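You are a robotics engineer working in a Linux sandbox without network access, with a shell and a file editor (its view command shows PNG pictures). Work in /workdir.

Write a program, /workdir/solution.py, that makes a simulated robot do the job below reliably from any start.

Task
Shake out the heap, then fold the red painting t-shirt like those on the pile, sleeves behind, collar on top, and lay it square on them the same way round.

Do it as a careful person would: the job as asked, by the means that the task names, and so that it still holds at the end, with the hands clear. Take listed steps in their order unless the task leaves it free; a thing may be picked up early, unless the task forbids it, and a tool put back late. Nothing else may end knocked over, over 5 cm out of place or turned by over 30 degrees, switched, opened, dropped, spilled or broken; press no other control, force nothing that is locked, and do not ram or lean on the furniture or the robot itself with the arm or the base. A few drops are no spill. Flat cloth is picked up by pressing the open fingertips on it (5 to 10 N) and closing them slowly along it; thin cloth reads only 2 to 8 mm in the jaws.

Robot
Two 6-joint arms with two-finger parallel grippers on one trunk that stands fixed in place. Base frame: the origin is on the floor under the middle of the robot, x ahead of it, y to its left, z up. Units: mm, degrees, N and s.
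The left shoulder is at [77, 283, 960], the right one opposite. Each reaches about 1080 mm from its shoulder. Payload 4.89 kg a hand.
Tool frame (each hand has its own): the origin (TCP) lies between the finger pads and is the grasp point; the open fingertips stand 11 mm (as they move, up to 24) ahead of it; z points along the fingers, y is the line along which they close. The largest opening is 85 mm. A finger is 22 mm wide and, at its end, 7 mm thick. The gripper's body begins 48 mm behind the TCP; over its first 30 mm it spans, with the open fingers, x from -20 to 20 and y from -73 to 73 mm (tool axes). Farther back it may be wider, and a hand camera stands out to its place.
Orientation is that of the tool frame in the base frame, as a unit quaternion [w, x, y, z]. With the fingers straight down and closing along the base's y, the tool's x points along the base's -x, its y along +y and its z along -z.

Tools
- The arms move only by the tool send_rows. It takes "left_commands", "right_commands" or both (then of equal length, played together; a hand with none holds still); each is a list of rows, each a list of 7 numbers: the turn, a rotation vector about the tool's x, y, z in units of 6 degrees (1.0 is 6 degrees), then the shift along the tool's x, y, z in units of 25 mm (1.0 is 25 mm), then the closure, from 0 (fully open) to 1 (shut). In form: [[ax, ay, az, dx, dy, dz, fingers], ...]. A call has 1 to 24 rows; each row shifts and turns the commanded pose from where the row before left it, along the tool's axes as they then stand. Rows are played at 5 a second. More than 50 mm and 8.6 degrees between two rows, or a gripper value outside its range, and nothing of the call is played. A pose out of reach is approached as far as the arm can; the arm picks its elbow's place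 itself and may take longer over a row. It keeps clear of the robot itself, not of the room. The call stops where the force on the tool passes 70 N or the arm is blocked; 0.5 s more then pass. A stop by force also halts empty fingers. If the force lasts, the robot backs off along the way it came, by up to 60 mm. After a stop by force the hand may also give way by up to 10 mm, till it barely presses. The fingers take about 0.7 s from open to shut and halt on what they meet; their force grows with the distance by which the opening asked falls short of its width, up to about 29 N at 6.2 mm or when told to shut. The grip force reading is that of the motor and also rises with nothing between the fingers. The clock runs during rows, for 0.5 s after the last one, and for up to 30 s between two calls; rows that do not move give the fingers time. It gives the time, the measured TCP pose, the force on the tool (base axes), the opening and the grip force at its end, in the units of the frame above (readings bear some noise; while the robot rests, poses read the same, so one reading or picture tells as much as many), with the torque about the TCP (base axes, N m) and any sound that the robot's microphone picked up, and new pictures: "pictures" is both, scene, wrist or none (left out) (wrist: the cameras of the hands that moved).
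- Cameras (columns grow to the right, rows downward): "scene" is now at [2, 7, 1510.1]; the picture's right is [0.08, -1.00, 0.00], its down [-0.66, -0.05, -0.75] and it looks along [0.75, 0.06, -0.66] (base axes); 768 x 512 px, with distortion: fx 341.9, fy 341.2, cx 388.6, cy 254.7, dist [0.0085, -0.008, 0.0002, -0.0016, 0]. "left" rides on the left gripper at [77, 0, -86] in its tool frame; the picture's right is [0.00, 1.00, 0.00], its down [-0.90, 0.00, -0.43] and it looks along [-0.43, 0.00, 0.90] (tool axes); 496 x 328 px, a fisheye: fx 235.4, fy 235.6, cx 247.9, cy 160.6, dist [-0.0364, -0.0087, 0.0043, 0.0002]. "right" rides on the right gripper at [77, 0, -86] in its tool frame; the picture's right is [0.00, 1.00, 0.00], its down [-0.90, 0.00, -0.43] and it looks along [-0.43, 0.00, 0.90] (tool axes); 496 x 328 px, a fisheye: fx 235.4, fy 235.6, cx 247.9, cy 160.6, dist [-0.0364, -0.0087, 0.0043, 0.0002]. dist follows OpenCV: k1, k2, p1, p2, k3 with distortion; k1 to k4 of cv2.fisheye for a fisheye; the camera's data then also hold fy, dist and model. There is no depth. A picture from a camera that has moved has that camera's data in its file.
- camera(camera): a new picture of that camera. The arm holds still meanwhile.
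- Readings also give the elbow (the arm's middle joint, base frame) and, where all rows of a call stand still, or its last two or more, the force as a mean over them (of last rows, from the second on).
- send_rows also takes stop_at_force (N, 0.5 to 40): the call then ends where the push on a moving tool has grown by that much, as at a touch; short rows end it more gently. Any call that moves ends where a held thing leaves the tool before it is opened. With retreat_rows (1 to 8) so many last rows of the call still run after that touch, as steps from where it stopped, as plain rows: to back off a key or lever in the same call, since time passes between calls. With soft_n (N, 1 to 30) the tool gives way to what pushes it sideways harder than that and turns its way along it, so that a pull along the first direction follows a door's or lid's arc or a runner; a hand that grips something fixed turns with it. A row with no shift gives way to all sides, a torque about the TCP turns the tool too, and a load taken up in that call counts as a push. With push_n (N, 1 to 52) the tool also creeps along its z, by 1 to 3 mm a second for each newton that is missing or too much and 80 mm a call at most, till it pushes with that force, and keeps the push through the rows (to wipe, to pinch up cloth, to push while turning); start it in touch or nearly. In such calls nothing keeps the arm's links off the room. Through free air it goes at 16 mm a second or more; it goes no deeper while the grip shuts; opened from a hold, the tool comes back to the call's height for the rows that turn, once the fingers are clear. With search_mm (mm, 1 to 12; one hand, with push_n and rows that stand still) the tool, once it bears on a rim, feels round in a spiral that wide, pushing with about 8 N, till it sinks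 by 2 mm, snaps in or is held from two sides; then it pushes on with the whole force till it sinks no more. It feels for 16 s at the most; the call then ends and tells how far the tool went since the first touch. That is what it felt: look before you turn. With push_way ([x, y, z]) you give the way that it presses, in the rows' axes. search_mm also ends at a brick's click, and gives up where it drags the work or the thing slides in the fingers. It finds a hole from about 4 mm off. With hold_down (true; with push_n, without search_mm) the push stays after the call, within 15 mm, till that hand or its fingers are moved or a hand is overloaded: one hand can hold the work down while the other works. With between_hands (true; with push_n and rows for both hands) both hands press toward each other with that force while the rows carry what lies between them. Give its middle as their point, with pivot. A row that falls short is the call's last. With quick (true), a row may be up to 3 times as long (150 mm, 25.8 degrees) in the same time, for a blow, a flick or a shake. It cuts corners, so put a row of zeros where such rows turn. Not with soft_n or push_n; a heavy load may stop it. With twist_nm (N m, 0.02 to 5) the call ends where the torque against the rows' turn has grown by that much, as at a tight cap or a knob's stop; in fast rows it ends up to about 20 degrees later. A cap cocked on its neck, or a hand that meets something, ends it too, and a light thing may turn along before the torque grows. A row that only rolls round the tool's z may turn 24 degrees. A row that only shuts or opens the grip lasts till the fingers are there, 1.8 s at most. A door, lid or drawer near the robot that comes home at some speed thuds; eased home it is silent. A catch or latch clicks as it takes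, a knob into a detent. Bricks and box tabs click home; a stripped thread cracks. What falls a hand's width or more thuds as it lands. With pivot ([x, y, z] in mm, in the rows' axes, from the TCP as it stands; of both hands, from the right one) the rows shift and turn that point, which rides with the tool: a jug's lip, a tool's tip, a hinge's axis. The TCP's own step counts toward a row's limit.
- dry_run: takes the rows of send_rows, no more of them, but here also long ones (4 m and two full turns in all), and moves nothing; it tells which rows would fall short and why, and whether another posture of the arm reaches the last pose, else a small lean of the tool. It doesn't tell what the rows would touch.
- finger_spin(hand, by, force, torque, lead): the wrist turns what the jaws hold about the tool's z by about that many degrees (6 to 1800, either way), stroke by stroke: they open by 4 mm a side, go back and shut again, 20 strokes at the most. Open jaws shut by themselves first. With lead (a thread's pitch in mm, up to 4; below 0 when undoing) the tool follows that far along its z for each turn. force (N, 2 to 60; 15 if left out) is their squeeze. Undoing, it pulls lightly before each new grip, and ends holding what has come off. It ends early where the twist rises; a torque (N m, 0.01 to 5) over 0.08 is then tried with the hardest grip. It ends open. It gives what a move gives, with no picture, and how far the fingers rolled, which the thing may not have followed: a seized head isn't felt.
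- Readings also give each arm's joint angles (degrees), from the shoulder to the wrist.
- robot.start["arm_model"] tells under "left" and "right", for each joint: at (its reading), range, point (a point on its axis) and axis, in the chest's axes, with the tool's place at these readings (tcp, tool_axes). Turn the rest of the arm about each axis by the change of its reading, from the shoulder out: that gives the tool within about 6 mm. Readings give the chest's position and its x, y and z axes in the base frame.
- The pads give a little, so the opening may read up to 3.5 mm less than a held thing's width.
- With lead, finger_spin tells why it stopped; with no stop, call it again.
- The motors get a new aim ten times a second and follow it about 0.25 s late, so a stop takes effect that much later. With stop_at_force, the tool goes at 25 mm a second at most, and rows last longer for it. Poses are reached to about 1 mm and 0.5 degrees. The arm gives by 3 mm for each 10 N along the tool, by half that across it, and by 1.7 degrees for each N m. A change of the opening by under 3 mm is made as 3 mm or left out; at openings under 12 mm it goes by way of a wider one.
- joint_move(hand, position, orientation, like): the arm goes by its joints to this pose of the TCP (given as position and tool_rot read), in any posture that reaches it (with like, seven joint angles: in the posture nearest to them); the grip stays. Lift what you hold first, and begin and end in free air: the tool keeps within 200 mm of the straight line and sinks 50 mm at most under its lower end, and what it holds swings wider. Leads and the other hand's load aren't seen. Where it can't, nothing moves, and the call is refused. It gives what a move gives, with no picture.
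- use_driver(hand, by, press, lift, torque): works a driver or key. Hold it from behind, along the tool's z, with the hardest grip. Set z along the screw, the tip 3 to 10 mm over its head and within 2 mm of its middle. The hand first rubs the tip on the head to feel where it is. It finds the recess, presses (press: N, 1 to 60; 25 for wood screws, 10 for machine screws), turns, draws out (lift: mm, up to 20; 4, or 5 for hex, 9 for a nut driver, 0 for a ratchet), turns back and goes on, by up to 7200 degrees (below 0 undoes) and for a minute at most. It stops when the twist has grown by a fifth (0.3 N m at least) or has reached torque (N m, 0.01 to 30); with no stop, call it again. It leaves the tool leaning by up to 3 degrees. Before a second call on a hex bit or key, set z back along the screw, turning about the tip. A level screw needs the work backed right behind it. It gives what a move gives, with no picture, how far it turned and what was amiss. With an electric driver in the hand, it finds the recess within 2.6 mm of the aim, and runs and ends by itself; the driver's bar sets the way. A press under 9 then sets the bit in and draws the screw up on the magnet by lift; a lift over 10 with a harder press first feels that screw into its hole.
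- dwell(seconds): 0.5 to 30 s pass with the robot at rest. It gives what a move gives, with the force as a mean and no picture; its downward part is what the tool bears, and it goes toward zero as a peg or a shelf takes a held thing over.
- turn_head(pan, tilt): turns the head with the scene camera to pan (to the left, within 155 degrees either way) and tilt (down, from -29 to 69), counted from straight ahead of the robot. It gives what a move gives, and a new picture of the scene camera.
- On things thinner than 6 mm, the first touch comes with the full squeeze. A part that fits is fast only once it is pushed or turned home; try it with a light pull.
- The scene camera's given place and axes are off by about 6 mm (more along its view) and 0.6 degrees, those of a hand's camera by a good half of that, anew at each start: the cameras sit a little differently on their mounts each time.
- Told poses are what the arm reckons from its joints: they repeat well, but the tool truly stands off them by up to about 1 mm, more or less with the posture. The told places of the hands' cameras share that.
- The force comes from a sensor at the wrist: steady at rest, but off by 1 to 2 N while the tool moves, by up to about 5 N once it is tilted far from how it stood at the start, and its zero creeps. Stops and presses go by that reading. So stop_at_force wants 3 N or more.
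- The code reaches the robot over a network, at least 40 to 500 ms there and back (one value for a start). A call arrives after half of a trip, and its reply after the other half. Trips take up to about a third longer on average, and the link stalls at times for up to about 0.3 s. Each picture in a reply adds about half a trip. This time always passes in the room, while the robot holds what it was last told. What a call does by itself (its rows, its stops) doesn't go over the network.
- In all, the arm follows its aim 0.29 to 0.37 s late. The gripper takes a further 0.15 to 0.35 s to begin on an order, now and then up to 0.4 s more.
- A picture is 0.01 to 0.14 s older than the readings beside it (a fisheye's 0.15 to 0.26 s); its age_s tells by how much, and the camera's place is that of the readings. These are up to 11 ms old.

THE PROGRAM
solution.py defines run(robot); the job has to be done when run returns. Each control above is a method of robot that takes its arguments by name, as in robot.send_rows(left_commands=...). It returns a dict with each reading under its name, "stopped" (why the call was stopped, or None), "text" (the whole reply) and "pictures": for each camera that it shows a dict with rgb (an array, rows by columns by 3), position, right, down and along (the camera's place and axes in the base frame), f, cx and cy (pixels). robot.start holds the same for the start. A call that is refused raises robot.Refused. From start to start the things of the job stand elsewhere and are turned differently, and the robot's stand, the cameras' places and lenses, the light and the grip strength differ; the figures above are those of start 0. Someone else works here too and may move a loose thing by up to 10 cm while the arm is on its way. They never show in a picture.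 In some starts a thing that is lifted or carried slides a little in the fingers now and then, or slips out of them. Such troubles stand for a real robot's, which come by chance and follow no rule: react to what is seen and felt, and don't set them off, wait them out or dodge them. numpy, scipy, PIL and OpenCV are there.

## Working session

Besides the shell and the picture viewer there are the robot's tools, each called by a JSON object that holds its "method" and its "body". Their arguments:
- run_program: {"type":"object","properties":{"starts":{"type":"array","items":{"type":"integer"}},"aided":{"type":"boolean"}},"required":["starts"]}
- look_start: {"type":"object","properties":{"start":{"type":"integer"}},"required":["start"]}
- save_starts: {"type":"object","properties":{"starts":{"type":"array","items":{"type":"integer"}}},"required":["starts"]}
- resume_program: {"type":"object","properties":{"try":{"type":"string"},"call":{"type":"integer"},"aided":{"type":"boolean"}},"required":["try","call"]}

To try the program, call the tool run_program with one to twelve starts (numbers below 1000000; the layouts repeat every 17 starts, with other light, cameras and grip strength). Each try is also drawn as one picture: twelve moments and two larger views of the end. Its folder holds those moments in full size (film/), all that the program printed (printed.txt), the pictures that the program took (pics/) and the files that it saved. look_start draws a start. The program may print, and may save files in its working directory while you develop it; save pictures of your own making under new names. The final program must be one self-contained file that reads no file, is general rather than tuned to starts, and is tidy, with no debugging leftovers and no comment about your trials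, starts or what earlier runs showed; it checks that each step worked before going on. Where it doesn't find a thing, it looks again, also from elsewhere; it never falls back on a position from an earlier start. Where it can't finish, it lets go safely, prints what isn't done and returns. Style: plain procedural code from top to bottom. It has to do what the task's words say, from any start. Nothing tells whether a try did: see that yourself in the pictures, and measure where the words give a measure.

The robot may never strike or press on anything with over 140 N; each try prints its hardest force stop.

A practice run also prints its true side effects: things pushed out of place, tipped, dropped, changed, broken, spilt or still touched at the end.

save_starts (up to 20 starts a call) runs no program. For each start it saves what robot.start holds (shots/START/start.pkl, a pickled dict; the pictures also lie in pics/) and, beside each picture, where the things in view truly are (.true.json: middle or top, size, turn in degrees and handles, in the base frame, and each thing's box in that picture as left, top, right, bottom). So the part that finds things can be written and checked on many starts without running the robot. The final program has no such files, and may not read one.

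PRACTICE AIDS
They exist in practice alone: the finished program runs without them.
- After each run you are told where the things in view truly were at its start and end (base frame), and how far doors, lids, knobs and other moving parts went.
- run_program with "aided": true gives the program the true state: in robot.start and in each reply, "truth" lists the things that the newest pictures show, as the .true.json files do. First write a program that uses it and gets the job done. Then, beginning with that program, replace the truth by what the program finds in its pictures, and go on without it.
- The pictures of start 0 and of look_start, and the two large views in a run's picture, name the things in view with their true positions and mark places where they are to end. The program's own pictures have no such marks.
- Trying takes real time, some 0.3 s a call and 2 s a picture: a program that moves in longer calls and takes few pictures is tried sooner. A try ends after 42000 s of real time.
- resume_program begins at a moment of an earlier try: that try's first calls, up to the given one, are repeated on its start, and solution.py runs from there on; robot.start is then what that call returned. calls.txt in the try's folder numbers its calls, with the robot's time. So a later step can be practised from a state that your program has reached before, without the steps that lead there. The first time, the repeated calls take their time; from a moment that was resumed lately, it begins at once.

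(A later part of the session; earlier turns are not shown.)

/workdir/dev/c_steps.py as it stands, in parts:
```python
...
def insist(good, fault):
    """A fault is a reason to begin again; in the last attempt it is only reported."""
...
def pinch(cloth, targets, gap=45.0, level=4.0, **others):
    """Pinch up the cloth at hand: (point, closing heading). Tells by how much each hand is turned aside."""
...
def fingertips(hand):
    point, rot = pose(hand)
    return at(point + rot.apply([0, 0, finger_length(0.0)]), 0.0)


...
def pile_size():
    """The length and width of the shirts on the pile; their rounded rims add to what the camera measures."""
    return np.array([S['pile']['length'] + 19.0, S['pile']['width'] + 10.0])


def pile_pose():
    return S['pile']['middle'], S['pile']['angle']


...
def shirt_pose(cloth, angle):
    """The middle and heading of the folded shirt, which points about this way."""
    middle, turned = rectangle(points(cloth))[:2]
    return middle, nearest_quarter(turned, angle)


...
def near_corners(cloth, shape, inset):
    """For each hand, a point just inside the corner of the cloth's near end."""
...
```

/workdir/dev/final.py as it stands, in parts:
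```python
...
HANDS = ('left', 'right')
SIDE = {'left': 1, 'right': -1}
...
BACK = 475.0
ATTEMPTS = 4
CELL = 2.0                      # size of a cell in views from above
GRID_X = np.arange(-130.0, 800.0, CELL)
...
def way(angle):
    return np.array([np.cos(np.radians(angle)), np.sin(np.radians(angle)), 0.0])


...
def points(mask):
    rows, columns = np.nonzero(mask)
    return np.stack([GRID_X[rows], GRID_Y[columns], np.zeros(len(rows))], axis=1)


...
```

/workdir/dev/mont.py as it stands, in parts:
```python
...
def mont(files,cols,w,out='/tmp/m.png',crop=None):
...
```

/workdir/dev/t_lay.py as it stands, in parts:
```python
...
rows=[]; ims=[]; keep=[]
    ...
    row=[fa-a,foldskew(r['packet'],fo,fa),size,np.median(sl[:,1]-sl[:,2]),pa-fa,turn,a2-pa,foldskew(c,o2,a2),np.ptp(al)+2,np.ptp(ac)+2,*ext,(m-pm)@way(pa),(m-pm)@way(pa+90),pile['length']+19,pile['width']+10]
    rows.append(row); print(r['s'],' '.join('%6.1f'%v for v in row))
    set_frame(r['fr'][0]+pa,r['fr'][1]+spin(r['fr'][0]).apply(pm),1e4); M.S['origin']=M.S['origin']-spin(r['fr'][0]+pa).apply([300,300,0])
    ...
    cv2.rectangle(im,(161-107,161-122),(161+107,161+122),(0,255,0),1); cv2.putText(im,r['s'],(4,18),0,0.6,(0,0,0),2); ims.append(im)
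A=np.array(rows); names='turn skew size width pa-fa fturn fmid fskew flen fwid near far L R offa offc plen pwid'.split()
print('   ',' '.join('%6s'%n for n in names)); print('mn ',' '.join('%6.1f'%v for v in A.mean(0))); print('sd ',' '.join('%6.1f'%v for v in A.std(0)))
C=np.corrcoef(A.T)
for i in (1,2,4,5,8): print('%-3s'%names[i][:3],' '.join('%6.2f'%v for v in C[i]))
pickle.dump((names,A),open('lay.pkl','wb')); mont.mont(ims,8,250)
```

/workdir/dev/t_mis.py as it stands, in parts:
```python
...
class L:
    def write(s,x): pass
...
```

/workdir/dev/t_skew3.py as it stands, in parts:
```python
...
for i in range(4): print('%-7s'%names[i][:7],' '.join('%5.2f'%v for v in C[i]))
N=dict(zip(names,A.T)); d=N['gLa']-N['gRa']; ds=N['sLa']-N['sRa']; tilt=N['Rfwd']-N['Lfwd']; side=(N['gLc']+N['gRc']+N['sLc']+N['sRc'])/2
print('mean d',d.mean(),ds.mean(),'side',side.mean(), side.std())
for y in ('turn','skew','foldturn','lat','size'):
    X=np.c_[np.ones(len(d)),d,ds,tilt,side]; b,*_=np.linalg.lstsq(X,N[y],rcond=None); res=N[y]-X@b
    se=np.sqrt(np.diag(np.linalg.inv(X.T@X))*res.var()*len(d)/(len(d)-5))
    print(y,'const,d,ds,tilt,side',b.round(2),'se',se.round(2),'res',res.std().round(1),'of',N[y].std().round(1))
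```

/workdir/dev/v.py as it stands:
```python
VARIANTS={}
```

```bash
cd /workdir/dev; python3 - <<'E'
s=open('t_lay.py').read()
s=s.replace("    rows.append(row);","""    g=near_corners(r['strip'],r['shape'],18.); dd=(g['left']-g['right'])@way(a)
    rect=shirt_pose(r['packet'],fa)[1]-fa; Q=points(c)-m; ra=pa+turn; qa,qc=Q@way(ra),Q@way(ra+90)
    cols=[np.ptp(qa[abs(qc-y)<5]) for y in (85,-85)]
    mids=[(ac[abs(al-x)<20].max()+ac[abs(al-x)<20].min())/2 for x in (-90,0,75)]; ws=[np.ptp(ac[abs(al-x)<6])+2 for x in (-95,0,80)]
    row=row[:2]+[rect,dd,turn,cols[0]-cols[1],*mids,*ws,np.ptp(qc)+2]
    rows.append(row);""").replace("'turn skew size width pa-fa fturn fmid fskew flen fwid near far L R offa offc plen pwid'","'turn skew rect d fturn L-R mfold mmid mneck wfold wmid wneck boxw'").replace("for i in (1,2,4,5,8)","for i in (1,2,3,4,5)").replace("; mont.mont(ims,8,250)","")
s+='''
N=dict(zip(names,A.T))
for y,xs in (('fturn',['skew']),('fturn',['rect']),('fturn',['skew','d']),('L-R',['d']),('L-R',['d','skew']),('mfold',['skew']),('mneck',['skew']),('mneck',['rect'])):
    X=np.c_[np.ones(len(A)),np.array([N[x] for x in xs]).T]; b,*_=np.linalg.lstsq(X,N[y],rcond=None); res=N[y]-X@b
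    print(y,xs,b.round(2),'se',np.sqrt(np.diag(np.linalg.inv(X.T@X))*res.var()).round(2),'res %.1f of %.1f'%(res.std(),N[y].std()))
'''
open('t_lay2.py','w').write(s)
E
python3 t_lay2.py 020
```

```text
120    1.7   -2.1    3.1   10.3    2.0   -7.8    0.4    4.6    7.0  227.5  227.9  236.3  237.1
122   -0.0    5.4   -2.8   -0.1   -0.5   -3.8   -1.1    0.5    0.8  218.3  218.6  226.8  228.2
123    4.8    2.1   -0.1   16.4   -0.6  -12.2    7.0    3.4    5.0  202.4  214.4  228.2  228.6
124    0.9   -2.3    2.6    0.8    2.5   -6.1   -2.6    2.7    6.8  213.0  222.4  237.3  239.5
127   -0.6   -1.2    3.8   -1.1    5.1   -2.0   -0.5    2.9    9.1  206.3  212.4  211.6  216.4
131    5.9    2.7   -0.6   12.2    0.8   -6.5    4.4    3.7    8.0  220.9  230.3  231.8  236.7
133    2.6    4.2   -2.1   10.7   -0.2  -11.2    0.7   -0.1    1.6  205.2  210.4  222.7  224.4
134    8.1    1.9    2.8   25.8   -0.5  -28.9    3.3   -2.7   -0.1  212.8  217.8  219.8  223.1
135    2.3    0.1    1.2    6.7    0.7    0.7   -3.5   -1.3    1.3  220.1  225.3  236.1  237.4
149   -0.9   -0.8    1.8    1.3    4.2   -7.3   -0.5    6.5   11.1  201.0  213.5  223.2  224.7
137    8.1    4.1   -0.3   10.9    0.7  -16.0    4.5    0.7    4.6  212.6  224.9  231.5  235.5
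141    4.5    1.7    0.4    6.4    0.6   -8.2    0.3    4.5    6.7  206.6  212.6  220.6  221.7
147    1.2   -5.4    8.5   24.0    4.6  -13.0    0.1    0.5    2.3  206.2  225.7  211.1  232.3
150    1.3   -2.4    1.6    4.0    0.3   -2.1    2.2   -0.0    0.8  208.9  216.5  222.9  225.1
152    2.4    1.9    0.4    9.5   -0.2   -9.3    0.3   -3.3   -5.0  209.3  215.6  221.5  228.2
183    3.5    1.8    0.7    1.7    1.0   -5.7    3.5    6.6    6.0  218.5  223.8  229.2  230.3
200    7.7    5.9   -2.0    1.9   -1.9   -7.1    7.5   -0.1   -2.0  219.4  227.9  243.0  245.9
137    1.8    1.1    3.2   23.4    3.0  -29.6    0.7   -0.2    2.8  219.3  230.5  228.9  244.2
141    7.1    3.0   -1.8   12.1   -0.3   -8.1    4.2    2.3    2.0  224.1  230.0  230.1  241.1
150    1.4   -2.6    3.7    2.7    3.7   -6.2   -0.6    5.1   10.7  206.3  214.3  220.3  222.7
152    1.4   -0.4    1.8    9.9    1.0  -11.4    0.2   -0.1    0.1  214.6  220.4  240.3  240.2
231    3.8   -1.1    2.7   14.2    1.5  -15.2    0.7    0.4    4.2  219.6  219.1  223.3  224.7
234    3.5    1.0   -2.0    6.3    2.6  -10.3   -1.1    7.9    9.7  225.0  235.0  236.1  238.8
300    5.1   -0.8    2.1    7.3    2.1  -15.9    1.4    2.3    7.1  220.3  229.1  224.6  234.1
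301    2.5    0.1    1.8    5.2   -0.3   -7.6   -1.9   -3.5   -4.0  217.1  225.5  234.0  235.4
302    0.8   -1.8    1.4    6.9    4.2   -5.8    0.2    8.5   13.2  211.2  215.8  230.7  229.8
303    2.7    1.5   -0.9   14.7   -0.1   -8.4    2.6    1.4    4.0  210.5  211.8  229.9  231.4
304    5.9    0.6    0.9    4.4    0.2   -9.6    2.7    4.5    5.4  214.1  212.9  221.1  221.5
305    4.4    2.8   -2.5   15.6   -2.1   -6.0    0.9   -1.4   -3.0  203.8  211.3  222.2  226.2
306    2.8   -0.0    1.5    6.0    0.5  -12.5    2.7    3.7    4.0  209.2  218.3  224.6  225.0
307    4.3    1.8    0.7    7.9    2.1  -16.3   -0.4    1.8    5.5  215.6  217.2  222.3  223.6
308    5.4    6.1   -4.3    3.6   -1.9   -8.2    0.5    2.7    3.4  219.4  218.4  220.7  229.3
309    1.0    1.1   -0.3    2.8    0.6   -3.7    2.6    2.8    4.3  213.3  215.8  225.2  225.6
310    1.2   -0.5    2.8    0.1    4.5  -14.4   -2.3    1.3    7.4  214.5  218.5  210.4  221.9
311   -0.3   -1.3    1.2    7.1   -0.5   -5.2   -0.9   -5.3   -7.7  213.9  217.4  225.1  227.6
312    3.6    3.4   -3.0   -0.3   -2.9   -2.0    0.8   -1.1   -2.9  216.7  223.3  225.3  228.9
313    4.9   -2.1    6.1    3.9    3.4    0.4   -4.1    1.4    0.4  208.9  220.8  223.1  228.6
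314    2.5    0.5    0.8   10.3    0.7   -3.4    2.0    0.5    2.1  207.8  217.8  230.0  233.0
315   13.5    6.6   -2.3   15.9   -5.9   -0.6    7.4   -3.3   -6.5  218.1  231.9  246.0  249.2
316    1.2   -2.7    4.2   -2.0    3.9   -9.4   -4.6    0.8    6.8  221.3  226.0  226.4  233.2
317    1.5    0.8    0.9    2.9    0.4   -2.0   -6.4    1.3    3.0  221.7  220.1  228.7  235.0
318    2.0   -1.1    2.5    7.7    2.8  -13.6   -1.9    0.5    6.8  216.3  224.0  228.3  234.9
319    2.0   -0.7    1.3   11.7    3.1  -18.8    2.2    4.8    6.2  216.4  232.8  247.3  247.2
320    2.1   -0.9    3.0   14.3    2.1   -6.9    2.8    2.1    5.6  216.9  221.3  219.7  226.7
321    3.5    0.1    3.5   16.1    1.6  -14.1    3.6    1.6    8.2  213.9  216.8  216.1  227.2
322    4.8    0.1    0.4   11.6   -1.0  -10.1    1.5   -0.8    2.2  214.6  209.7  214.4  222.2
323    7.0    0.4   -0.0   13.9    0.3   -8.4    0.5    4.1    5.9  203.9  210.9  224.2  224.3
      turn   skew   rect      d  fturn    L-R  mfold   mmid  mneck  wfold   wmid  wneck   boxw
mn     3.3    0.7    1.0    8.5    1.0   -9.1    0.9    1.6    3.6  214.0  220.4  226.7  230.8
sd     2.7    2.5    2.4    6.6    2.2    6.3    2.9    2.9    4.5    6.3    6.6    8.2    7.5
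ske   0.59   1.00  -0.86   0.03  -0.75   0.03   0.48  -0.21  -0.38   0.17   0.06   0.28   0.21
rec  -0.39  -0.86   1.00   0.15   0.74  -0.22  -0.36   0.04   0.28  -0.16   0.04  -0.33  -0.15
d     0.37   0.03   0.15   1.00  -0.15  -0.57   0.42  -0.25  -0.18  -0.10   0.08  -0.02   0.17
ftu  -0.62  -0.75   0.74  -0.15   1.00  -0.22  -0.48   0.49   0.71  -0.11   0.04  -0.29  -0.18
L-R  -0.12   0.03  -0.22  -0.57  -0.22   1.00  -0.18   0.03  -0.15  -0.06  -0.15   0.11  -0.06
fturn ['skew'] [ 1.47 -0.65] se [0.21 0.08] res 1.4 of 2.2
fturn ['rect'] [0.34 0.66] se [0.23 0.09] res 1.5 of 2.2
fturn ['skew', 'd'] [ 1.83 -0.65 -0.04] se [0.33 0.08 0.03] res 1.4 of 2.2
L-R ['d'] [-4.52 -0.55] se [1.22 0.11] res 5.1 of 6.3
L-R ['d', 'skew'] [-4.6  -0.55  0.13] se [1.23 0.11 0.3 ] res 5.1 of 6.3
mfold ['skew'] [0.51 0.55] se [0.38 0.15] res 2.5 of 2.9
mneck ['skew'] [ 4.12 -0.69] se [0.63 0.24] res 4.2 of 4.5
mneck ['rect'] [3.1  0.52] se [0.69 0.26] res 4.4 of 4.5
```

```bash
cd /workdir/dev; cp c_steps.py c_steps_023.py; grep -n "def fold_side(" c_steps.py; sed -n "$(grep -n 'def fold_side(' c_steps.py | cut -d: -f1),$(grep -n 'def clear_up' c_steps.py | cut -d: -f1)p" c_steps.py; cat strip.py
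```

```text
609:def fold_side(cloth, shape, side, part):
def fold_side(cloth, shape, side, part):
    """Fold the sleeve or the hem of one side of the shirt onto its back."""
    neck, angle, size, slices = shape
    ahead, outward = way(angle), way(angle + 90.0 * side)
    fold = pile_size()[1] / 2 + 7.0
    if part == 'sleeve':
        cells, along = points(cloth) - neck, 128.0
        edge = np.max(cells[abs(cells @ ahead - along) < 8.0] @ outward)
        span = np.max(side * slices[abs(slices[:, 0] - along) < 8.0, 1:])
        start = neck + ahead * along + outward * (edge - 19.0)
        end = neck + ahead * (along - 12.0) + outward * (2 * fold + 33.0 - span)
    else:
        tip = corner(cloth & beyond(neck + ahead * size * 0.7, angle), angle + 55.0 * side)[0]
        start = tip - outward * 13.0 - ahead * 22.0
        span = np.median(slices[-12:, 1] - slices[-12:, 2]) / 2
        end = neck + ahead * (size - 22.0) + outward * (2 * fold + 10.0 - span)
    inside = max(18.0 - start[1], 0.0) / abs(outward[1])
    start, end = start - outward * inside, end + outward * inside

    def strain(hand):
        reaches = np.array([distance(hand, start), distance(hand, end - outward * 170.0)])
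        return np.sum(np.maximum(reaches - 870.0, 0.0) + 10.0 * np.maximum(310.0 - reaches, 0.0)
                      + 0.1 * abs(reaches - 600.0))

    dev_mark(part + 'RL'[side > 0])  #dev
    hand = min(HANDS, key=strain)
    aloft = np.array([pose('left')[0][0] - 40.0, max(start[1] + 280.0, end[1] + 380.0), 300.0])
    other = dict(right=parked()) if hand == 'left' else dict(left=(aloft,))
    aside = pinch(cloth, {hand: (start, angle + 90.0)}, **other)
    legs = turn_over({hand: end}, angle - 90.0 * side, 22.0 + 0.2 * length(end - start), aside, 17.0, 35.0)
    return survey(neck + ahead * size / 2, *legs, level=8.0)[0]


def fold_sides(cloth, shape):
    """Fold both sides with their sleeves onto the back, so that a strip as wide as the pile is left."""
    S['collar'] = shape[1] + 180.0
    for side in (-1, 1):
        for part in ('sleeve', 'hem'):
            cloth = fold_side(cloth, shape, side, part)
    shape = measure(cloth, shape[1])
    dev_shape('strip', *shape)  #dev
    _, _, size, slices = shape
    width = np.median(slices[:24, 1] - slices[:24, 2])
    bulge = np.max(abs(slices[:, 1:]), axis=1) - width / 2
    insist(size > BACK - 40.0 and abs(width - pile_size()[1]) < 27.0
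           and np.max(bulge[:24]) < 18.0 and np.max(bulge) < 30.0,
           'the sides are not folded in evenly')
    return cloth, shape


def near_corners(cloth, shape, inset):
    """For each hand, a point just inside the corner of the cloth's near end."""
    origin, angle, _, slices = shape
    ahead, left = way(angle), way(angle + 90.0)
    cells, corners = points(cloth) - origin, {}
    for hand, edge in zip(HANDS, np.median(slices[1:6, 1:], axis=0)):
        across = SIDE[hand] * np.clip(abs(edge) - 22.0, 76.0, 98.0)
        along = np.percentile(cells[abs(cells @ left - across) < 12.0] @ ahead, 1.0) + inset
        corners[hand] = origin + left * across + ahead * along
    return corners


def check_packet(cloth, angle, slack=0.0):
    """Check that the folded shirt has the pile's size and that nothing sticks out. Gives its shape."""
    shape = measure(cloth, angle)
    dev_shape('packet', *shape)  #dev
    _, _, size, slices = shape
    sides = abs(np.median(slices[:, 1:], axis=0))
    insist(np.all(abs([size, sides.sum()] - pile_size()) < 26.0 + slack),
           'the folded shirt is not the size of those on the pile')
    dev_log('out', (abs(slices[:, 1:]).max(axis=0) - sides).round(), 'fill', round(cloth.sum() * CELL ** 2 / size / sides.sum(), 2))  #dev
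    insist(np.all(abs(slices[:, 1:]) < sides + 15.0 + slack / 2)
           and cloth.sum() * CELL ** 2 > 0.86 * size * sides.sum(),
           'the folded shirt is not square, or something sticks out of it')
    return shape


def fold_in_half(cloth, shape):
    """Carry the shoulders over the hem, so that the shirt gets the pile's length with its collar on top."""
    dev_mark('half')  #dev
    origin, angle = shape[:2]
    ahead, left = way(angle), way(angle + 90.0)
    grips = near_corners(cloth, shape, 18.0)
    aside = pinch(cloth, {hand: (point, angle) for hand, point in grips.items()}, gap=52.0, level=8.0)
    S['collar'] = angle
    far = 2 * pile_size()[0] + 7.0
    ends = {hand: fingertips(hand) + ahead * (far - 2 * (point - origin) @ ahead) + left * SIDE[hand] * 4.0
            for hand, point in grips.items()}
    back = 0.0
    while any(distance(hand, end + ahead * (STROKE - back)) > 1072.0 for hand, end in ends.items()):
        back += 10.0
    if back:
        dev_log('back', back)  #dev
        move(dict(step=30, **{hand: (pose(hand)[0] - ahead * (back + 10.0),) for hand in HANDS}))
    legs = turn_over({hand: end - ahead * back for hand, end in ends.items()}, angle, 102.0, aside, 28.0, 20.0)
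    cloth = find_cloth([peer(origin + ahead * (far * 0.75 - back), 380.0, *legs)], 16.0)
    return cloth, check_packet(cloth, angle, slack=8.0)


def lift_onto_pile(cloth, shape):
    """Lift the folded shirt by both corners of its fold and lay it, collar first, on the pile before it."""
    dev_mark('draw')  #dev
    fold, angle, size, _ = shape
    pinch(cloth, {hand: (point, angle) for hand, point in near_corners(cloth, shape, 20.0).items()},
          gap=55.0, level=12.0)
    middle, last = pile_pose()
    packet = fold + way(angle) * (size / 2 - 14.0)
    ends = {hand: middle + spin(last - angle).apply(fingertips(hand) - packet + way(angle + 90.0) * SIDE[hand] * 6.0)
            for hand in HANDS}
    yaws = {hand: yaw_of(hand) + last - angle for hand in HANDS}
    finals = laying_poses(ends, last + 180.0, yaws, S['pile_top'] + 14.0, 0.0, 30.0)
    start, end = at(pose('left')[0] + pose('right')[0], 0.0) / 2, at(finals['left'][0] + finals['right'][0], 0.0) / 2
    path, far = curve((start, angle), (end, last), 180.0, 5.0), length(end - start)
    legs = []
    for togo, height in ((far - 8.0, 0), (240, 90), (230, 180), (195, 182), (130, 148), (60, 86), (12, 24)):
        t = max(1.0 - togo / far, 0.03)
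        point, course = path[int(t * (len(path) - 1))]
        legs.append(dict(step=70 if legs else 45))
        for hand, (place, rot) in finals.items():
            turning = Slerp([0, 1], Rotation.concatenate([pose(hand)[1], rot]))
            aside = spin(course - angle).apply(pose(hand)[0] - start) * (1 - t)
            aside += spin(course - last).apply(place - end) * t
            legs[-1][hand] = (at(point + aside, place[2] + height), turning(t))
    move(*legs[:4])
    check_hold(HANDS)
    move(*legs[4:], dict(step=20, **finals))
    check_hold(HANDS)
    dev_mark('laid')  #dev
    return peer(middle, 430.0, *stroke_and_leave(finals, way(last + 180.0) * 30.0))


def check_stack(picture):
    """Check that the folded shirt lies square on the pile, and note how it lies."""
    cloth = find_cloth([picture], S['pile_top'] + 10.0)
    dev_final(cloth, pile_pose(), picture)  #dev
    middle, angle = shirt_pose(cloth, S['pile']['angle'])
    offset, turn = spin(-angle).apply(middle - S['pile']['middle']), angle - S['pile']['angle']
    check_packet(cloth, angle)
    insist(np.max(abs(offset)) + abs(turn) < 20.0 and pile_showing(picture, cloth) < 1200.0,
           'the shirt does not lie square on the pile')
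    S['load'] = offset, turn


def clear_up():
s='\n'.join(open(f).read().rstrip('\n')+'\n\n' for f in ('a_base.py','b_see.py','c_steps.py'))
s='\n'.join(l for l in s.split('\n') if not l.rstrip().endswith('#dev')).rstrip('\n')+'\n'
open('final.py','w').write(s)
```

```bash
cd /workdir/dev; cp a_base.py a_base_023.py; python3 - <<'E'
def sub(f,*pairs):
    s=open(f).read()
    for a,b in pairs:
        assert s.count(a)==1,a
        s=s.replace(a,b)
    open(f,'w').write(s)
sub('a_base.py',("ATTEMPTS = 4\n","SPREAD = 10.0                   # how much wider the folded shirt gets when it is lifted onto the pile\nATTEMPTS = 4\n"))
sub('c_steps.py',
("    fold = pile_size()[1] / 2 + 7.0\n","    width = pile_size()[1] - SPREAD\n"),
("(2 * fold + 33.0 - span)","(width + 48.0 - span)"),
("(2 * fold + 10.0 - span)","(width + 30.0 - span)"),
("abs(width - pile_size()[1]) < 27.0","abs(width + SPREAD - pile_size()[1]) < 27.0"),
('''def check_packet(cloth, angle, slack=0.0):
    """Check that the folded shirt has the pile's size and that nothing sticks out. Gives its shape."""
''','''def check_packet(cloth, angle, spread=0.0):
    """Check that the folded shirt has the pile's size and that nothing sticks out. Gives its shape.
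    A shirt that is still to spread is judged less strictly."""
'''),
("abs([size, sides.sum()] - pile_size()) < 26.0 + slack","abs([size, sides.sum() + spread] - pile_size()) < 26.0 + 0.8 * spread"),
("sides + 15.0 + slack / 2","sides + 15.0 + 0.4 * spread"),
('''    ends = {hand: fingertips(hand) + ahead * (far - 2 * (point - origin) @ ahead) + left * SIDE[hand] * 4.0
            for hand, point in grips.items()}
''','''    carry = far - (grips['left'] + grips['right'] - 2 * origin) @ ahead
    uneven = (grips['left'] - grips['right']) @ ahead
    ends = {hand: fingertips(hand) + ahead * (carry - SIDE[hand] * uneven / 2) + left * SIDE[hand] * 4.0
            for hand in HANDS}
'''),
('''    return cloth, check_packet(cloth, angle, slack=8.0)
''','''    shape = check_packet(cloth, angle, SPREAD)
    insist(abs(shape[1] - angle) < 10.0, 'the upper half of the shirt lies askew')
    return cloth, shape
'''),
('''    fold, angle, size, _ = shape
    pinch(cloth, {hand: (point, angle) for hand, point in near_corners(cloth, shape, 20.0).items()},
          gap=55.0, level=12.0)
    middle, last = pile_pose()
    packet = fold + way(angle) * (size / 2 - 14.0)
''','''    fold, axis, size, _ = shape
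    packet, angle = fold + way(axis) * (size / 2 - 14.0), shirt_pose(cloth, axis)[1]
    pinch(cloth, {hand: (point, angle) for hand, point in near_corners(cloth, shape, 20.0).items()},
          gap=55.0, level=12.0)
    middle, last = pile_pose()
'''))
E
python3 strip.py; diff sol_023.py final.py; ./mk.sh a_base.py b_see.py c_steps.py z_dev.py v.py; timeout 560 python3 -u fake.py 0 3 6 9 11 13 15 2>&1 | cut -c1-330
```

```text
19a20
> SPREAD = 10.0                   # how much wider the folded shirt gets when it is lifted onto the pile
1181c1182
<     fold = pile_size()[1] / 2 + 7.0
---
>     width = pile_size()[1] - SPREAD
1187c1188
<         end = neck + ahead * (along - 12.0) + outward * (2 * fold + 33.0 - span)
---
>         end = neck + ahead * (along - 12.0) + outward * (width + 48.0 - span)
1192c1193
<         end = neck + ahead * (size - 22.0) + outward * (2 * fold + 10.0 - span)
---
>         end = neck + ahead * (size - 22.0) + outward * (width + 30.0 - span)
1219c1220
<     insist(size > BACK - 40.0 and abs(width - pile_size()[1]) < 27.0
---
>     insist(size > BACK - 40.0 and abs(width + SPREAD - pile_size()[1]) < 27.0
1237,1238c1238,1240
< def check_packet(cloth, angle, slack=0.0):
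<     """Check that the folded shirt has the pile's size and that nothing sticks out. Gives its shape."""
---
> def check_packet(cloth, angle, spread=0.0):
>     """Check that the folded shirt has the pile's size and that nothing sticks out. Gives its shape.
>     A shirt that is still to spread is judged less strictly."""
1242c1244
<     insist(np.all(abs([size, sides.sum()] - pile_size()) < 26.0 + slack),
---
>     insist(np.all(abs([size, sides.sum() + spread] - pile_size()) < 26.0 + 0.8 * spread),
1244c1246
<     insist(np.all(abs(slices[:, 1:]) < sides + 15.0 + slack / 2)
---
>     insist(np.all(abs(slices[:, 1:]) < sides + 15.0 + 0.4 * spread)
1258,1259c1260,1263
<     ends = {hand: fingertips(hand) + ahead * (far - 2 * (point - origin) @ ahead) + left * SIDE[hand] * 4.0
<             for hand, point in grips.items()}
---
>     carry = far - (grips['left'] + grips['right'] - 2 * origin) @ ahead
>     uneven = (grips['left'] - grips['right']) @ ahead
>     ends = {hand: fingertips(hand) + ahead * (carry - SIDE[hand] * uneven / 2) + left * SIDE[hand] * 4.0
>             for hand in HANDS}
1267c1271,1273
<     return cloth, check_packet(cloth, angle, slack=8.0)
---
>     shape = check_packet(cloth, angle, SPREAD)
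>     insist(abs(shape[1] - angle) < 10.0, 'the upper half of the shirt lies askew')
>     return cloth, shape
1272c1278,1279
<     fold, angle, size, _ = shape
---
>     fold, axis, size, _ = shape
>     packet, angle = fold + way(axis) * (size / 2 - 14.0), shirt_pose(cloth, axis)[1]
1276d1282
<     packet = fold + way(angle) * (size / 2 - 14.0)
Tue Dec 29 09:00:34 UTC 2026
0 final off 14 -1 turn -0 size 245 x 215 fill 1.00 green 0
final off 14 -1 turn -0 size 245 x 215 fill 1.00 green 8
The red t-shirt lies folded on the pile.
    t 198.9 calls 86 arms 86 ('half', 67, 0, [5, 6], [[108.0, 423.0, 29.0], [49.0, 255.0, 29.0]]) shelf 26 ('heap', 'left', 8, [-81.0, 556.0, 55.0]) bad 0 []
place ((123.38281841943757), ([ 50., 350.,   0.]), -20.0)|fetch: along -242 across 421 turn 28|fetch: shift 0 goal (([142.86183864, 315.29056779,   0.        ]), -20|fetch: along -168 across 9 turn 0|return: off [ 72. 413.   0.] turn 28|return: off [-2.  9.  0.] turn 0|
3 final off 14 -0 turn -0 size 245 x 216 fill 1.00 green 0
final off 14 -0 turn -0 size 245 x 215 fill 1.00 green 0
The red t-shirt lies folded on the pile.
    t 206.1 calls 89 arms 38 ('half', 70, 0, [9, 8], [[180.0, 345.0, 73.0], [160.0, 173.0, 73.0]]) shelf 19 ('flat', 'right', 4, [-45.0, -36.0, -61.0]) bad 0 []
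place ((151.76015313501918), ([110., 270.,   0.]), -8.0)|fetch: along -250 across 381 turn 30|fetch: shift 0 goal (([207.28178104, 251.42705883,   0.        ]), -7.|fetch: along -168 across 9 turn 0|return: off [-29. 380.   0.] turn 30|return: off [-3.  8.  0.] turn 0|
6 final off 15 -0 turn -0 size 245 x 216 fill 1.00 green 8
final off 15 -0 turn -0 size 245 x 216 fill 1.00 green 0
The red t-shirt lies folded on the pile.
    t 201.1 calls 87 arms 73 ('sleeves', 33, 6, [6, 6], [[435.0, 337.0, 133.0], [401.0, 74.0, 136.0]]) shelf 55 ('rope', 'right', 6, [-51.0, -74.0, -84.0]) bad 0 []
place ((404.14905496293017), ([ 30., 240.,   0.]), -4.0)|fetch: along -137 across 398 turn 16|fetch: shift 0 goal (([128.23338989, 233.41312154,   0.        ]), -4.|fetch: along -168 across 8 turn 0|return: off [ 59. 386.   0.] turn 16|return: off [11. 10.  0.] turn 0|
9 final off 18 -2 turn 0 size 244 x 216 fill 1.00 green 304
final off 18 -2 turn 0 size 245 x 216 fill 1.00 green 284
The red t-shirt lies folded on the pile.
    t 202.1 calls 89 arms 63 ('sleeveR', 45, 4, [8, 6], [[360.0, 680.0, 300.0], [278.0, 390.0, 120.0]]) shelf 14 ('flat', 'left', 6, [-55.0, 443.0, -61.0]) bad 0 []
place ((116.62446538415531), ([170., 290.,   0.]), 0.0)|fetch: along -256 across 392 turn -18|fetch: shift 0 goal (([227.34714626, 293.        ,   0.        ]), 0.0|fetch: along -209 across 10 turn 0|return: off [-47. 382.   0.] turn -18|return: off [-35.  12.   0.] turn 0|return: off [-8.  1.  0.] turn 0|
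11 final off 13 -1 turn 0 size 245 x 215 fill 1.00 green 0
final off 13 -1 turn 0 size 245 x 215 fill 1.00 green 0
The red t-shirt lies folded on the pile.
    t 204.9 calls 87 arms 36 ('half', 68, 0, [9, 8], [[106.0, 366.0, 29.0], [71.0, 199.0, 29.0]]) shelf 26 ('heap', 'left', 8, [-81.0, 556.0, 55.0]) bad 0 []
place ((381.38099033961686), ([ 60., 290.,   0.]), -12.0)|fetch: along -198 across 394 turn -13|fetch: shift 0 goal (([157.05771265, 263.59149343,   0.        ]), -11|fetch: along -168 across 8 turn 0|return: off [ 50. 383.   0.] turn -13|return: off [1. 8. 0.] turn 0|
13 final off 14 -6 turn -0 size 245 x 215 fill 1.00 green 4
final off 14 -6 turn -0 size 245 x 215 fill 1.00 green 8
The red t-shirt lies folded on the pile.
    t 203.9 calls 86 arms 21 ('flat', 37, 9, [1, 8], [[87.0, 520.0, 550.0], [-74.0, 262.0, 550.0]]) shelf 48 ('heap', 'left', 8, [-103.0, 548.0, 39.0]) bad 0 []
place ((1456.4743775279003), ([ 40., 370.,   0.]), -32.0)|fetch: along -280 across 357 turn 27|fetch: shift 0 goal (([119.71915513, 312.61873651,   0.        ]), -32|fetch: along -169 across 8 turn 0|return: off [ 91. 354.   0.] turn 27|return: off [1. 8. 0.] turn 0|
15 final off 15 -0 turn -0 size 245 x 216 fill 1.00 green 0
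final off 15 -0 turn -0 size 245 x 215 fill 1.00 green 0
The red t-shirt lies folded on the pile.
    t 198.9 calls 87 arms 95 ('half', 67, 0, [8, 8], [[203.0, 353.0, 29.0], [180.0, 178.0, 29.0]]) shelf 23 ('flat', 'right', 6, [-67.0, 115.0, -61.0]) bad 0 []
place ((125.22256131176316), ([160., 270.,   0.]), -8.0)|fetch: along -261 across 376 turn 30|fetch: shift 0 goal (([253.45643621, 255.14908054,   0.        ]), -8.|fetch: along -168 across 9 turn 0|return: off [-40. 376.   0.] turn 30|return: off [-3.  7.  0.] turn 0|
```

```bash
cd /workdir/dev; python3 - <<'E'
def sub(f,*pairs):
    s=open(f).read()
    for a,b in pairs:
        assert s.count(a)==1,a
        s=s.replace(a,b)
    open(f,'w').write(s)
sub('c_steps.py',
('''    far = 2 * pile_size()[0] + 7.0
    carry = far - (grips['left'] + grips['right'] - 2 * origin) @ ahead
    uneven = (grips['left'] - grips['right']) @ ahead
    ends = {hand: fingertips(hand) + ahead * (carry - SIDE[hand] * uneven / 2) + left * SIDE[hand] * 4.0
            for hand in HANDS}
''','''    far, middle = 2 * pile_size()[0] + 7.0, (grips['left'] + grips['right']) / 2
    ends = {hand: fingertips(hand) + ahead * (far - (point + middle - 2 * origin) @ ahead) + left * SIDE[hand] * 4.0
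            for hand, point in grips.items()}
'''),
("np.clip(abs(edge) - 22.0, 76.0, 98.0)","np.clip(abs(edge) - 19.0, 76.0, 98.0)"))
E
./mk.sh a_base.py b_see.py c_steps.py z_dev.py v.py; timeout 500 python3 -u fake.py 2 11 13 2>&1 | grep -v '^place\|final off' | cut -c1-250; python3 strip.py; cp final.py sol_026.py; cp final.py ../solution.py; python3 -m py_compile ../solution.py; awk 'length>120' ../solution.py; grep -n 'dev' ../solution.py
```

```text
The red t-shirt lies folded on the pile.
    t 208.9 calls 90 arms 35 ('rope', 20, 6, [1, 6], [[376.0, 467.0, 136.0], [72.0, 70.0, 136.0]]) shelf 27 ('flat', 'right', 4, [-60.0, -33.0, -61.0]) bad 0 []
The red t-shirt lies folded on the pile.
    t 204.7 calls 87 arms 44 ('half', 68, 0, [9, 8], [[110.0, 368.0, 29.0], [76.0, 193.0, 29.0]]) shelf 26 ('heap', 'left', 8, [-81.0, 556.0, 55.0]) bad 0 []
The red t-shirt lies folded on the pile.
    t 203.9 calls 86 arms 21 ('flat', 37, 9, [1, 8], [[87.0, 520.0, 550.0], [-74.0, 262.0, 550.0]]) shelf 48 ('heap', 'left', 8, [-103.0, 548.0, 39.0]) bad 0 []
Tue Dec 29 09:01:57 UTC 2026
```

{"method": "run_program", "body": {"starts": [324,325,326,327,328,329,330,331,332,333,334,336]}}

```text
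start 324: the simulator could not run this start; take another

start 325: the program ran to its end; ended at 246 s after 88 calls; force stops 0; side effects: none; picture: runs/026_start325/film.png
truly, at the start (base frame, mm): red painting t-shirt middle [631.0, -91.0, 775.0], its own corners (two of the hem, then the upper outer ends) [[568.0, -75.0, 741.0], [637.0, -67.0, 741.0], [709.0, -163.0, 741.0], [627.0, -137.0, 741.0]], the middle of its top edge [630.0, -118.0, 816.0], 17% lying open
truly, at the end (base frame, mm): red painting t-shirt middle [897.0, 428.0, 794.0], its own corners (two of the hem, then the upper outer ends) [[978.0, 398.0, 796.0], [916.0, 351.0, 790.0], [918.0, 398.0, 788.0], [977.0, 461.0, 797.0]], the middle of its top edge [1007.0, 354.0, 772.0], 30% lying open; folded painting t-shirt middle [901.0, 423.0, 771.0], turned -125.0 degrees; folded painting t-shirt middle [914.0, 420.0, 750.0], turned -127.0 degrees
The red t-shirt lies folded on the pile.

start 326: the simulator could not run this start; take another

start 327: the simulator could not run this start; take another

start 328: the program ran to its end; ended at 209 s after 88 calls; force stops 0; side effects: none; picture: runs/026_start328/film.png
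truly, at the start (base frame, mm): red painting t-shirt middle [626.0, -24.0, 775.0], its own corners (two of the hem, then the upper outer ends) [[574.0, -63.0, 741.0], [612.0, -4.0, 741.0], [731.0, -7.0, 741.0], [660.0, -55.0, 741.0]], the middle of its top edge [647.0, -41.0, 816.0], 17% lying open
truly, at the end (base frame, mm): red painting t-shirt middle [463.0, 555.0, 794.0], its own corners (two of the hem, then the upper outer ends) [[510.0, 630.0, 789.0], [555.0, 535.0, 789.0], [516.0, 538.0, 786.0], [464.0, 648.0, 793.0]], the middle of its top edge [575.0, 630.0, 777.0], 32% lying open; folded painting t-shirt middle [474.0, 556.0, 771.0], turned -61.0 degrees; folded painting t-shirt middle [482.0, 560.0, 750.0], turned -63.0 degrees
The red t-shirt lies folded on the pile.

start 329: the program ran to its end; ended at 206 s after 85 calls; force stops 0; side effects: none; picture: runs/026_start329/film.png
truly, at the start (base frame, mm): red painting t-shirt middle [572.0, -311.0, 775.0], its own corners (two of the hem, then the upper outer ends) [[523.0, -268.0, 741.0], [588.0, -292.0, 741.0], [611.0, -410.0, 741.0], [548.0, -350.0, 741.0]], the middle of its top edge [560.0, -335.0, 816.0], 17% lying open
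truly, at the end (base frame, mm): red painting t-shirt middle [744.0, 152.0, 793.0], its own corners (two of the hem, then the upper outer ends) [[844.0, 154.0, 790.0], [788.0, 76.0, 790.0], [748.0, 91.0, 790.0], [815.0, 153.0, 794.0]], the middle of its top edge [851.0, 87.0, 773.0], 29% lying open; folded painting t-shirt middle [744.0, 152.0, 771.0], turned -120.0 degrees; folded painting t-shirt middle [756.0, 150.0, 750.0], turned -121.0 degrees
The red t-shirt lies folded on the pile.

start 330: the program ran to its end; ended at 222 s after 85 calls; force stops 0; side effects: none; picture: runs/026_start330/film.png
truly, at the start (base frame, mm): red painting t-shirt middle [781.0, 39.0, 775.0], its own corners (two of the hem, then the upper outer ends) [[732.0, -2.0, 741.0], [766.0, 58.0, 741.0], [885.0, 61.0, 741.0], [816.0, 10.0, 741.0]], the middle of its top edge [803.0, 23.0, 816.0], 17% lying open
truly, at the end (base frame, mm): red painting t-shirt middle [555.0, 625.0, 794.0], its own corners (two of the hem, then the upper outer ends) [[644.0, 663.0, 790.0], [637.0, 566.0, 792.0], [578.0, 588.0, 786.0], [613.0, 711.0, 795.0]], the middle of its top edge [680.0, 605.0, 774.0], 30% lying open; folded painting t-shirt middle [554.0, 626.0, 771.0], turned -89.0 degrees; folded painting t-shirt middle [562.0, 626.0, 750.0], turned -91.0 degrees
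The red t-shirt lies folded on the pile.

start 331: the program ran to its end; ended at 224 s after 90 calls; force stops 0; side effects: none; picture: runs/026_start331/film.png
truly, at the start (base frame, mm): red painting t-shirt middle [625.0, 115.0, 775.0], its own corners (two of the hem, then the upper outer ends) [[580.0, 69.0, 741.0], [608.0, 132.0, 741.0], [727.0, 147.0, 741.0], [663.0, 89.0, 741.0]], the middle of its top edge [649.0, 101.0, 816.0], 17% lying open
truly, at the end (base frame, mm): red painting t-shirt middle [385.0, 704.0, 795.0], its own corners (two of the hem, then the upper outer ends) [[448.0, 744.0, 807.0], [467.0, 668.0, 790.0], [406.0, 637.0, 790.0], [400.0, 801.0, 791.0]], the middle of its top edge [514.0, 709.0, 776.0], 29% lying open; folded painting t-shirt middle [388.0, 706.0, 771.0], turned -85.0 degrees; folded painting t-shirt middle [400.0, 710.0, 750.0], turned -87.0 degrees
The red t-shirt lies folded on the pile.

start 332: the program ran to its end; ended at 214 s after 87 calls; force stops 0; side effects: none; picture: runs/026_start332/film.png
truly, at the start (base frame, mm): red painting t-shirt middle [638.0, -222.0, 775.0], its own corners (two of the hem, then the upper outer ends) [[575.0, -235.0, 741.0], [633.0, -198.0, 741.0], [740.0, -252.0, 741.0], [655.0, -264.0, 741.0]], the middle of its top edge [650.0, -246.0, 816.0], 17% lying open; folded painting t-shirt middle [435.0, 280.0, 771.0], turned -108.0 degrees
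truly, at the end (base frame, mm): red painting t-shirt middle [420.0, 292.0, 793.0], its own corners (two of the hem, then the upper outer ends) [[500.0, 296.0, 790.0], [468.0, 225.0, 790.0], [446.0, 202.0, 791.0], [475.0, 345.0, 790.0]], the middle of its top edge [539.0, 244.0, 771.0], 30% lying open; folded painting t-shirt middle [421.0, 290.0, 771.0], turned -110.0 degrees; folded painting t-shirt middle [429.0, 286.0, 750.0], turned -112.0 degrees
The red t-shirt lies folded on the pile.

start 333: the program ran to its end; ended at 286 s after 99 calls; force stops 0; side effects: none; picture: runs/026_start333/film.png
truly, at the start (base frame, mm): red painting t-shirt middle [777.0, 93.0, 775.0], its own corners (two of the hem, then the upper outer ends) [[714.0, 78.0, 741.0], [772.0, 117.0, 741.0], [880.0, 65.0, 741.0], [795.0, 51.0, 741.0]], the middle of its top edge [790.0, 69.0, 816.0], 17% lying open; folded painting t-shirt middle [642.0, 564.0, 771.0], turned -108.0 degrees; folded painting t-shirt middle [651.0, 565.0, 750.0], turned -111.0 degrees
truly, at the end (base frame, mm): red painting t-shirt middle [636.0, 566.0, 794.0], its own corners (two of the hem, then the upper outer ends) [[733.0, 581.0, 791.0], [698.0, 500.0, 794.0], [655.0, 522.0, 786.0], [688.0, 633.0, 795.0]], the middle of its top edge [758.0, 535.0, 773.0], 30% lying open; folded painting t-shirt middle [634.0, 563.0, 771.0], turned -105.0 degrees; folded painting t-shirt middle [642.0, 556.0, 750.0], turned -107.0 degrees
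The red t-shirt lies folded on the pile.

start 334: the program ran to its end; ended at 228 s after 85 calls; force stops 0; side effects: none; picture: runs/026_start334/film.png
truly, at the start (base frame, mm): red painting t-shirt middle [704.0, 278.0, 775.0], its own corners (two of the hem, then the upper outer ends) [[653.0, 238.0, 741.0], [689.0, 297.0, 741.0], [808.0, 296.0, 741.0], [738.0, 247.0, 741.0]], the middle of its top edge [725.0, 261.0, 816.0], 17% lying open; folded painting t-shirt middle [556.0, 776.0, 771.0], turned -115.0 degrees; folded painting t-shirt middle [566.0, 781.0, 750.0], turned -118.0 degrees
truly, at the end (base frame, mm): red painting t-shirt middle [549.0, 783.0, 795.0], its own corners (two of the hem, then the upper outer ends) [[623.0, 784.0, 793.0], [572.0, 693.0, 788.0], [581.0, 696.0, 788.0], [618.0, 816.0, 796.0]], the middle of its top edge [668.0, 720.0, 772.0], 30% lying open; folded painting t-shirt middle [554.0, 778.0, 771.0], turned -114.0 degrees; folded painting t-shirt middle [561.0, 777.0, 750.0], turned -115.0 degrees
The red t-shirt lies folded on the pile.

start 336: the program ran to its end; ended at 239 s after 90 calls; force stops 0; side effects: none; picture: runs/026_start336/film.png
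truly, at the start (base frame, mm): red painting t-shirt middle [818.0, 285.0, 775.0], its own corners (two of the hem, then the upper outer ends) [[761.0, 254.0, 741.0], [806.0, 307.0, 741.0], [924.0, 287.0, 741.0], [846.0, 249.0, 741.0]], the middle of its top edge [836.0, 265.0, 816.0], 17% lying open
truly, at the end (base frame, mm): red painting t-shirt middle [694.0, 847.0, 794.0], its own corners (two of the hem, then the upper outer ends) [[762.0, 877.0, 795.0], [765.0, 782.0, 791.0], [737.0, 813.0, 786.0], [733.0, 924.0, 792.0]], the middle of its top edge [823.0, 832.0, 770.0], 31% lying open; folded painting t-shirt middle [695.0, 842.0, 771.0], turned -93.0 degrees; folded painting t-shirt middle [703.0, 839.0, 750.0], turned -94.0 degrees
The red t-shirt lies folded on the pile.
```

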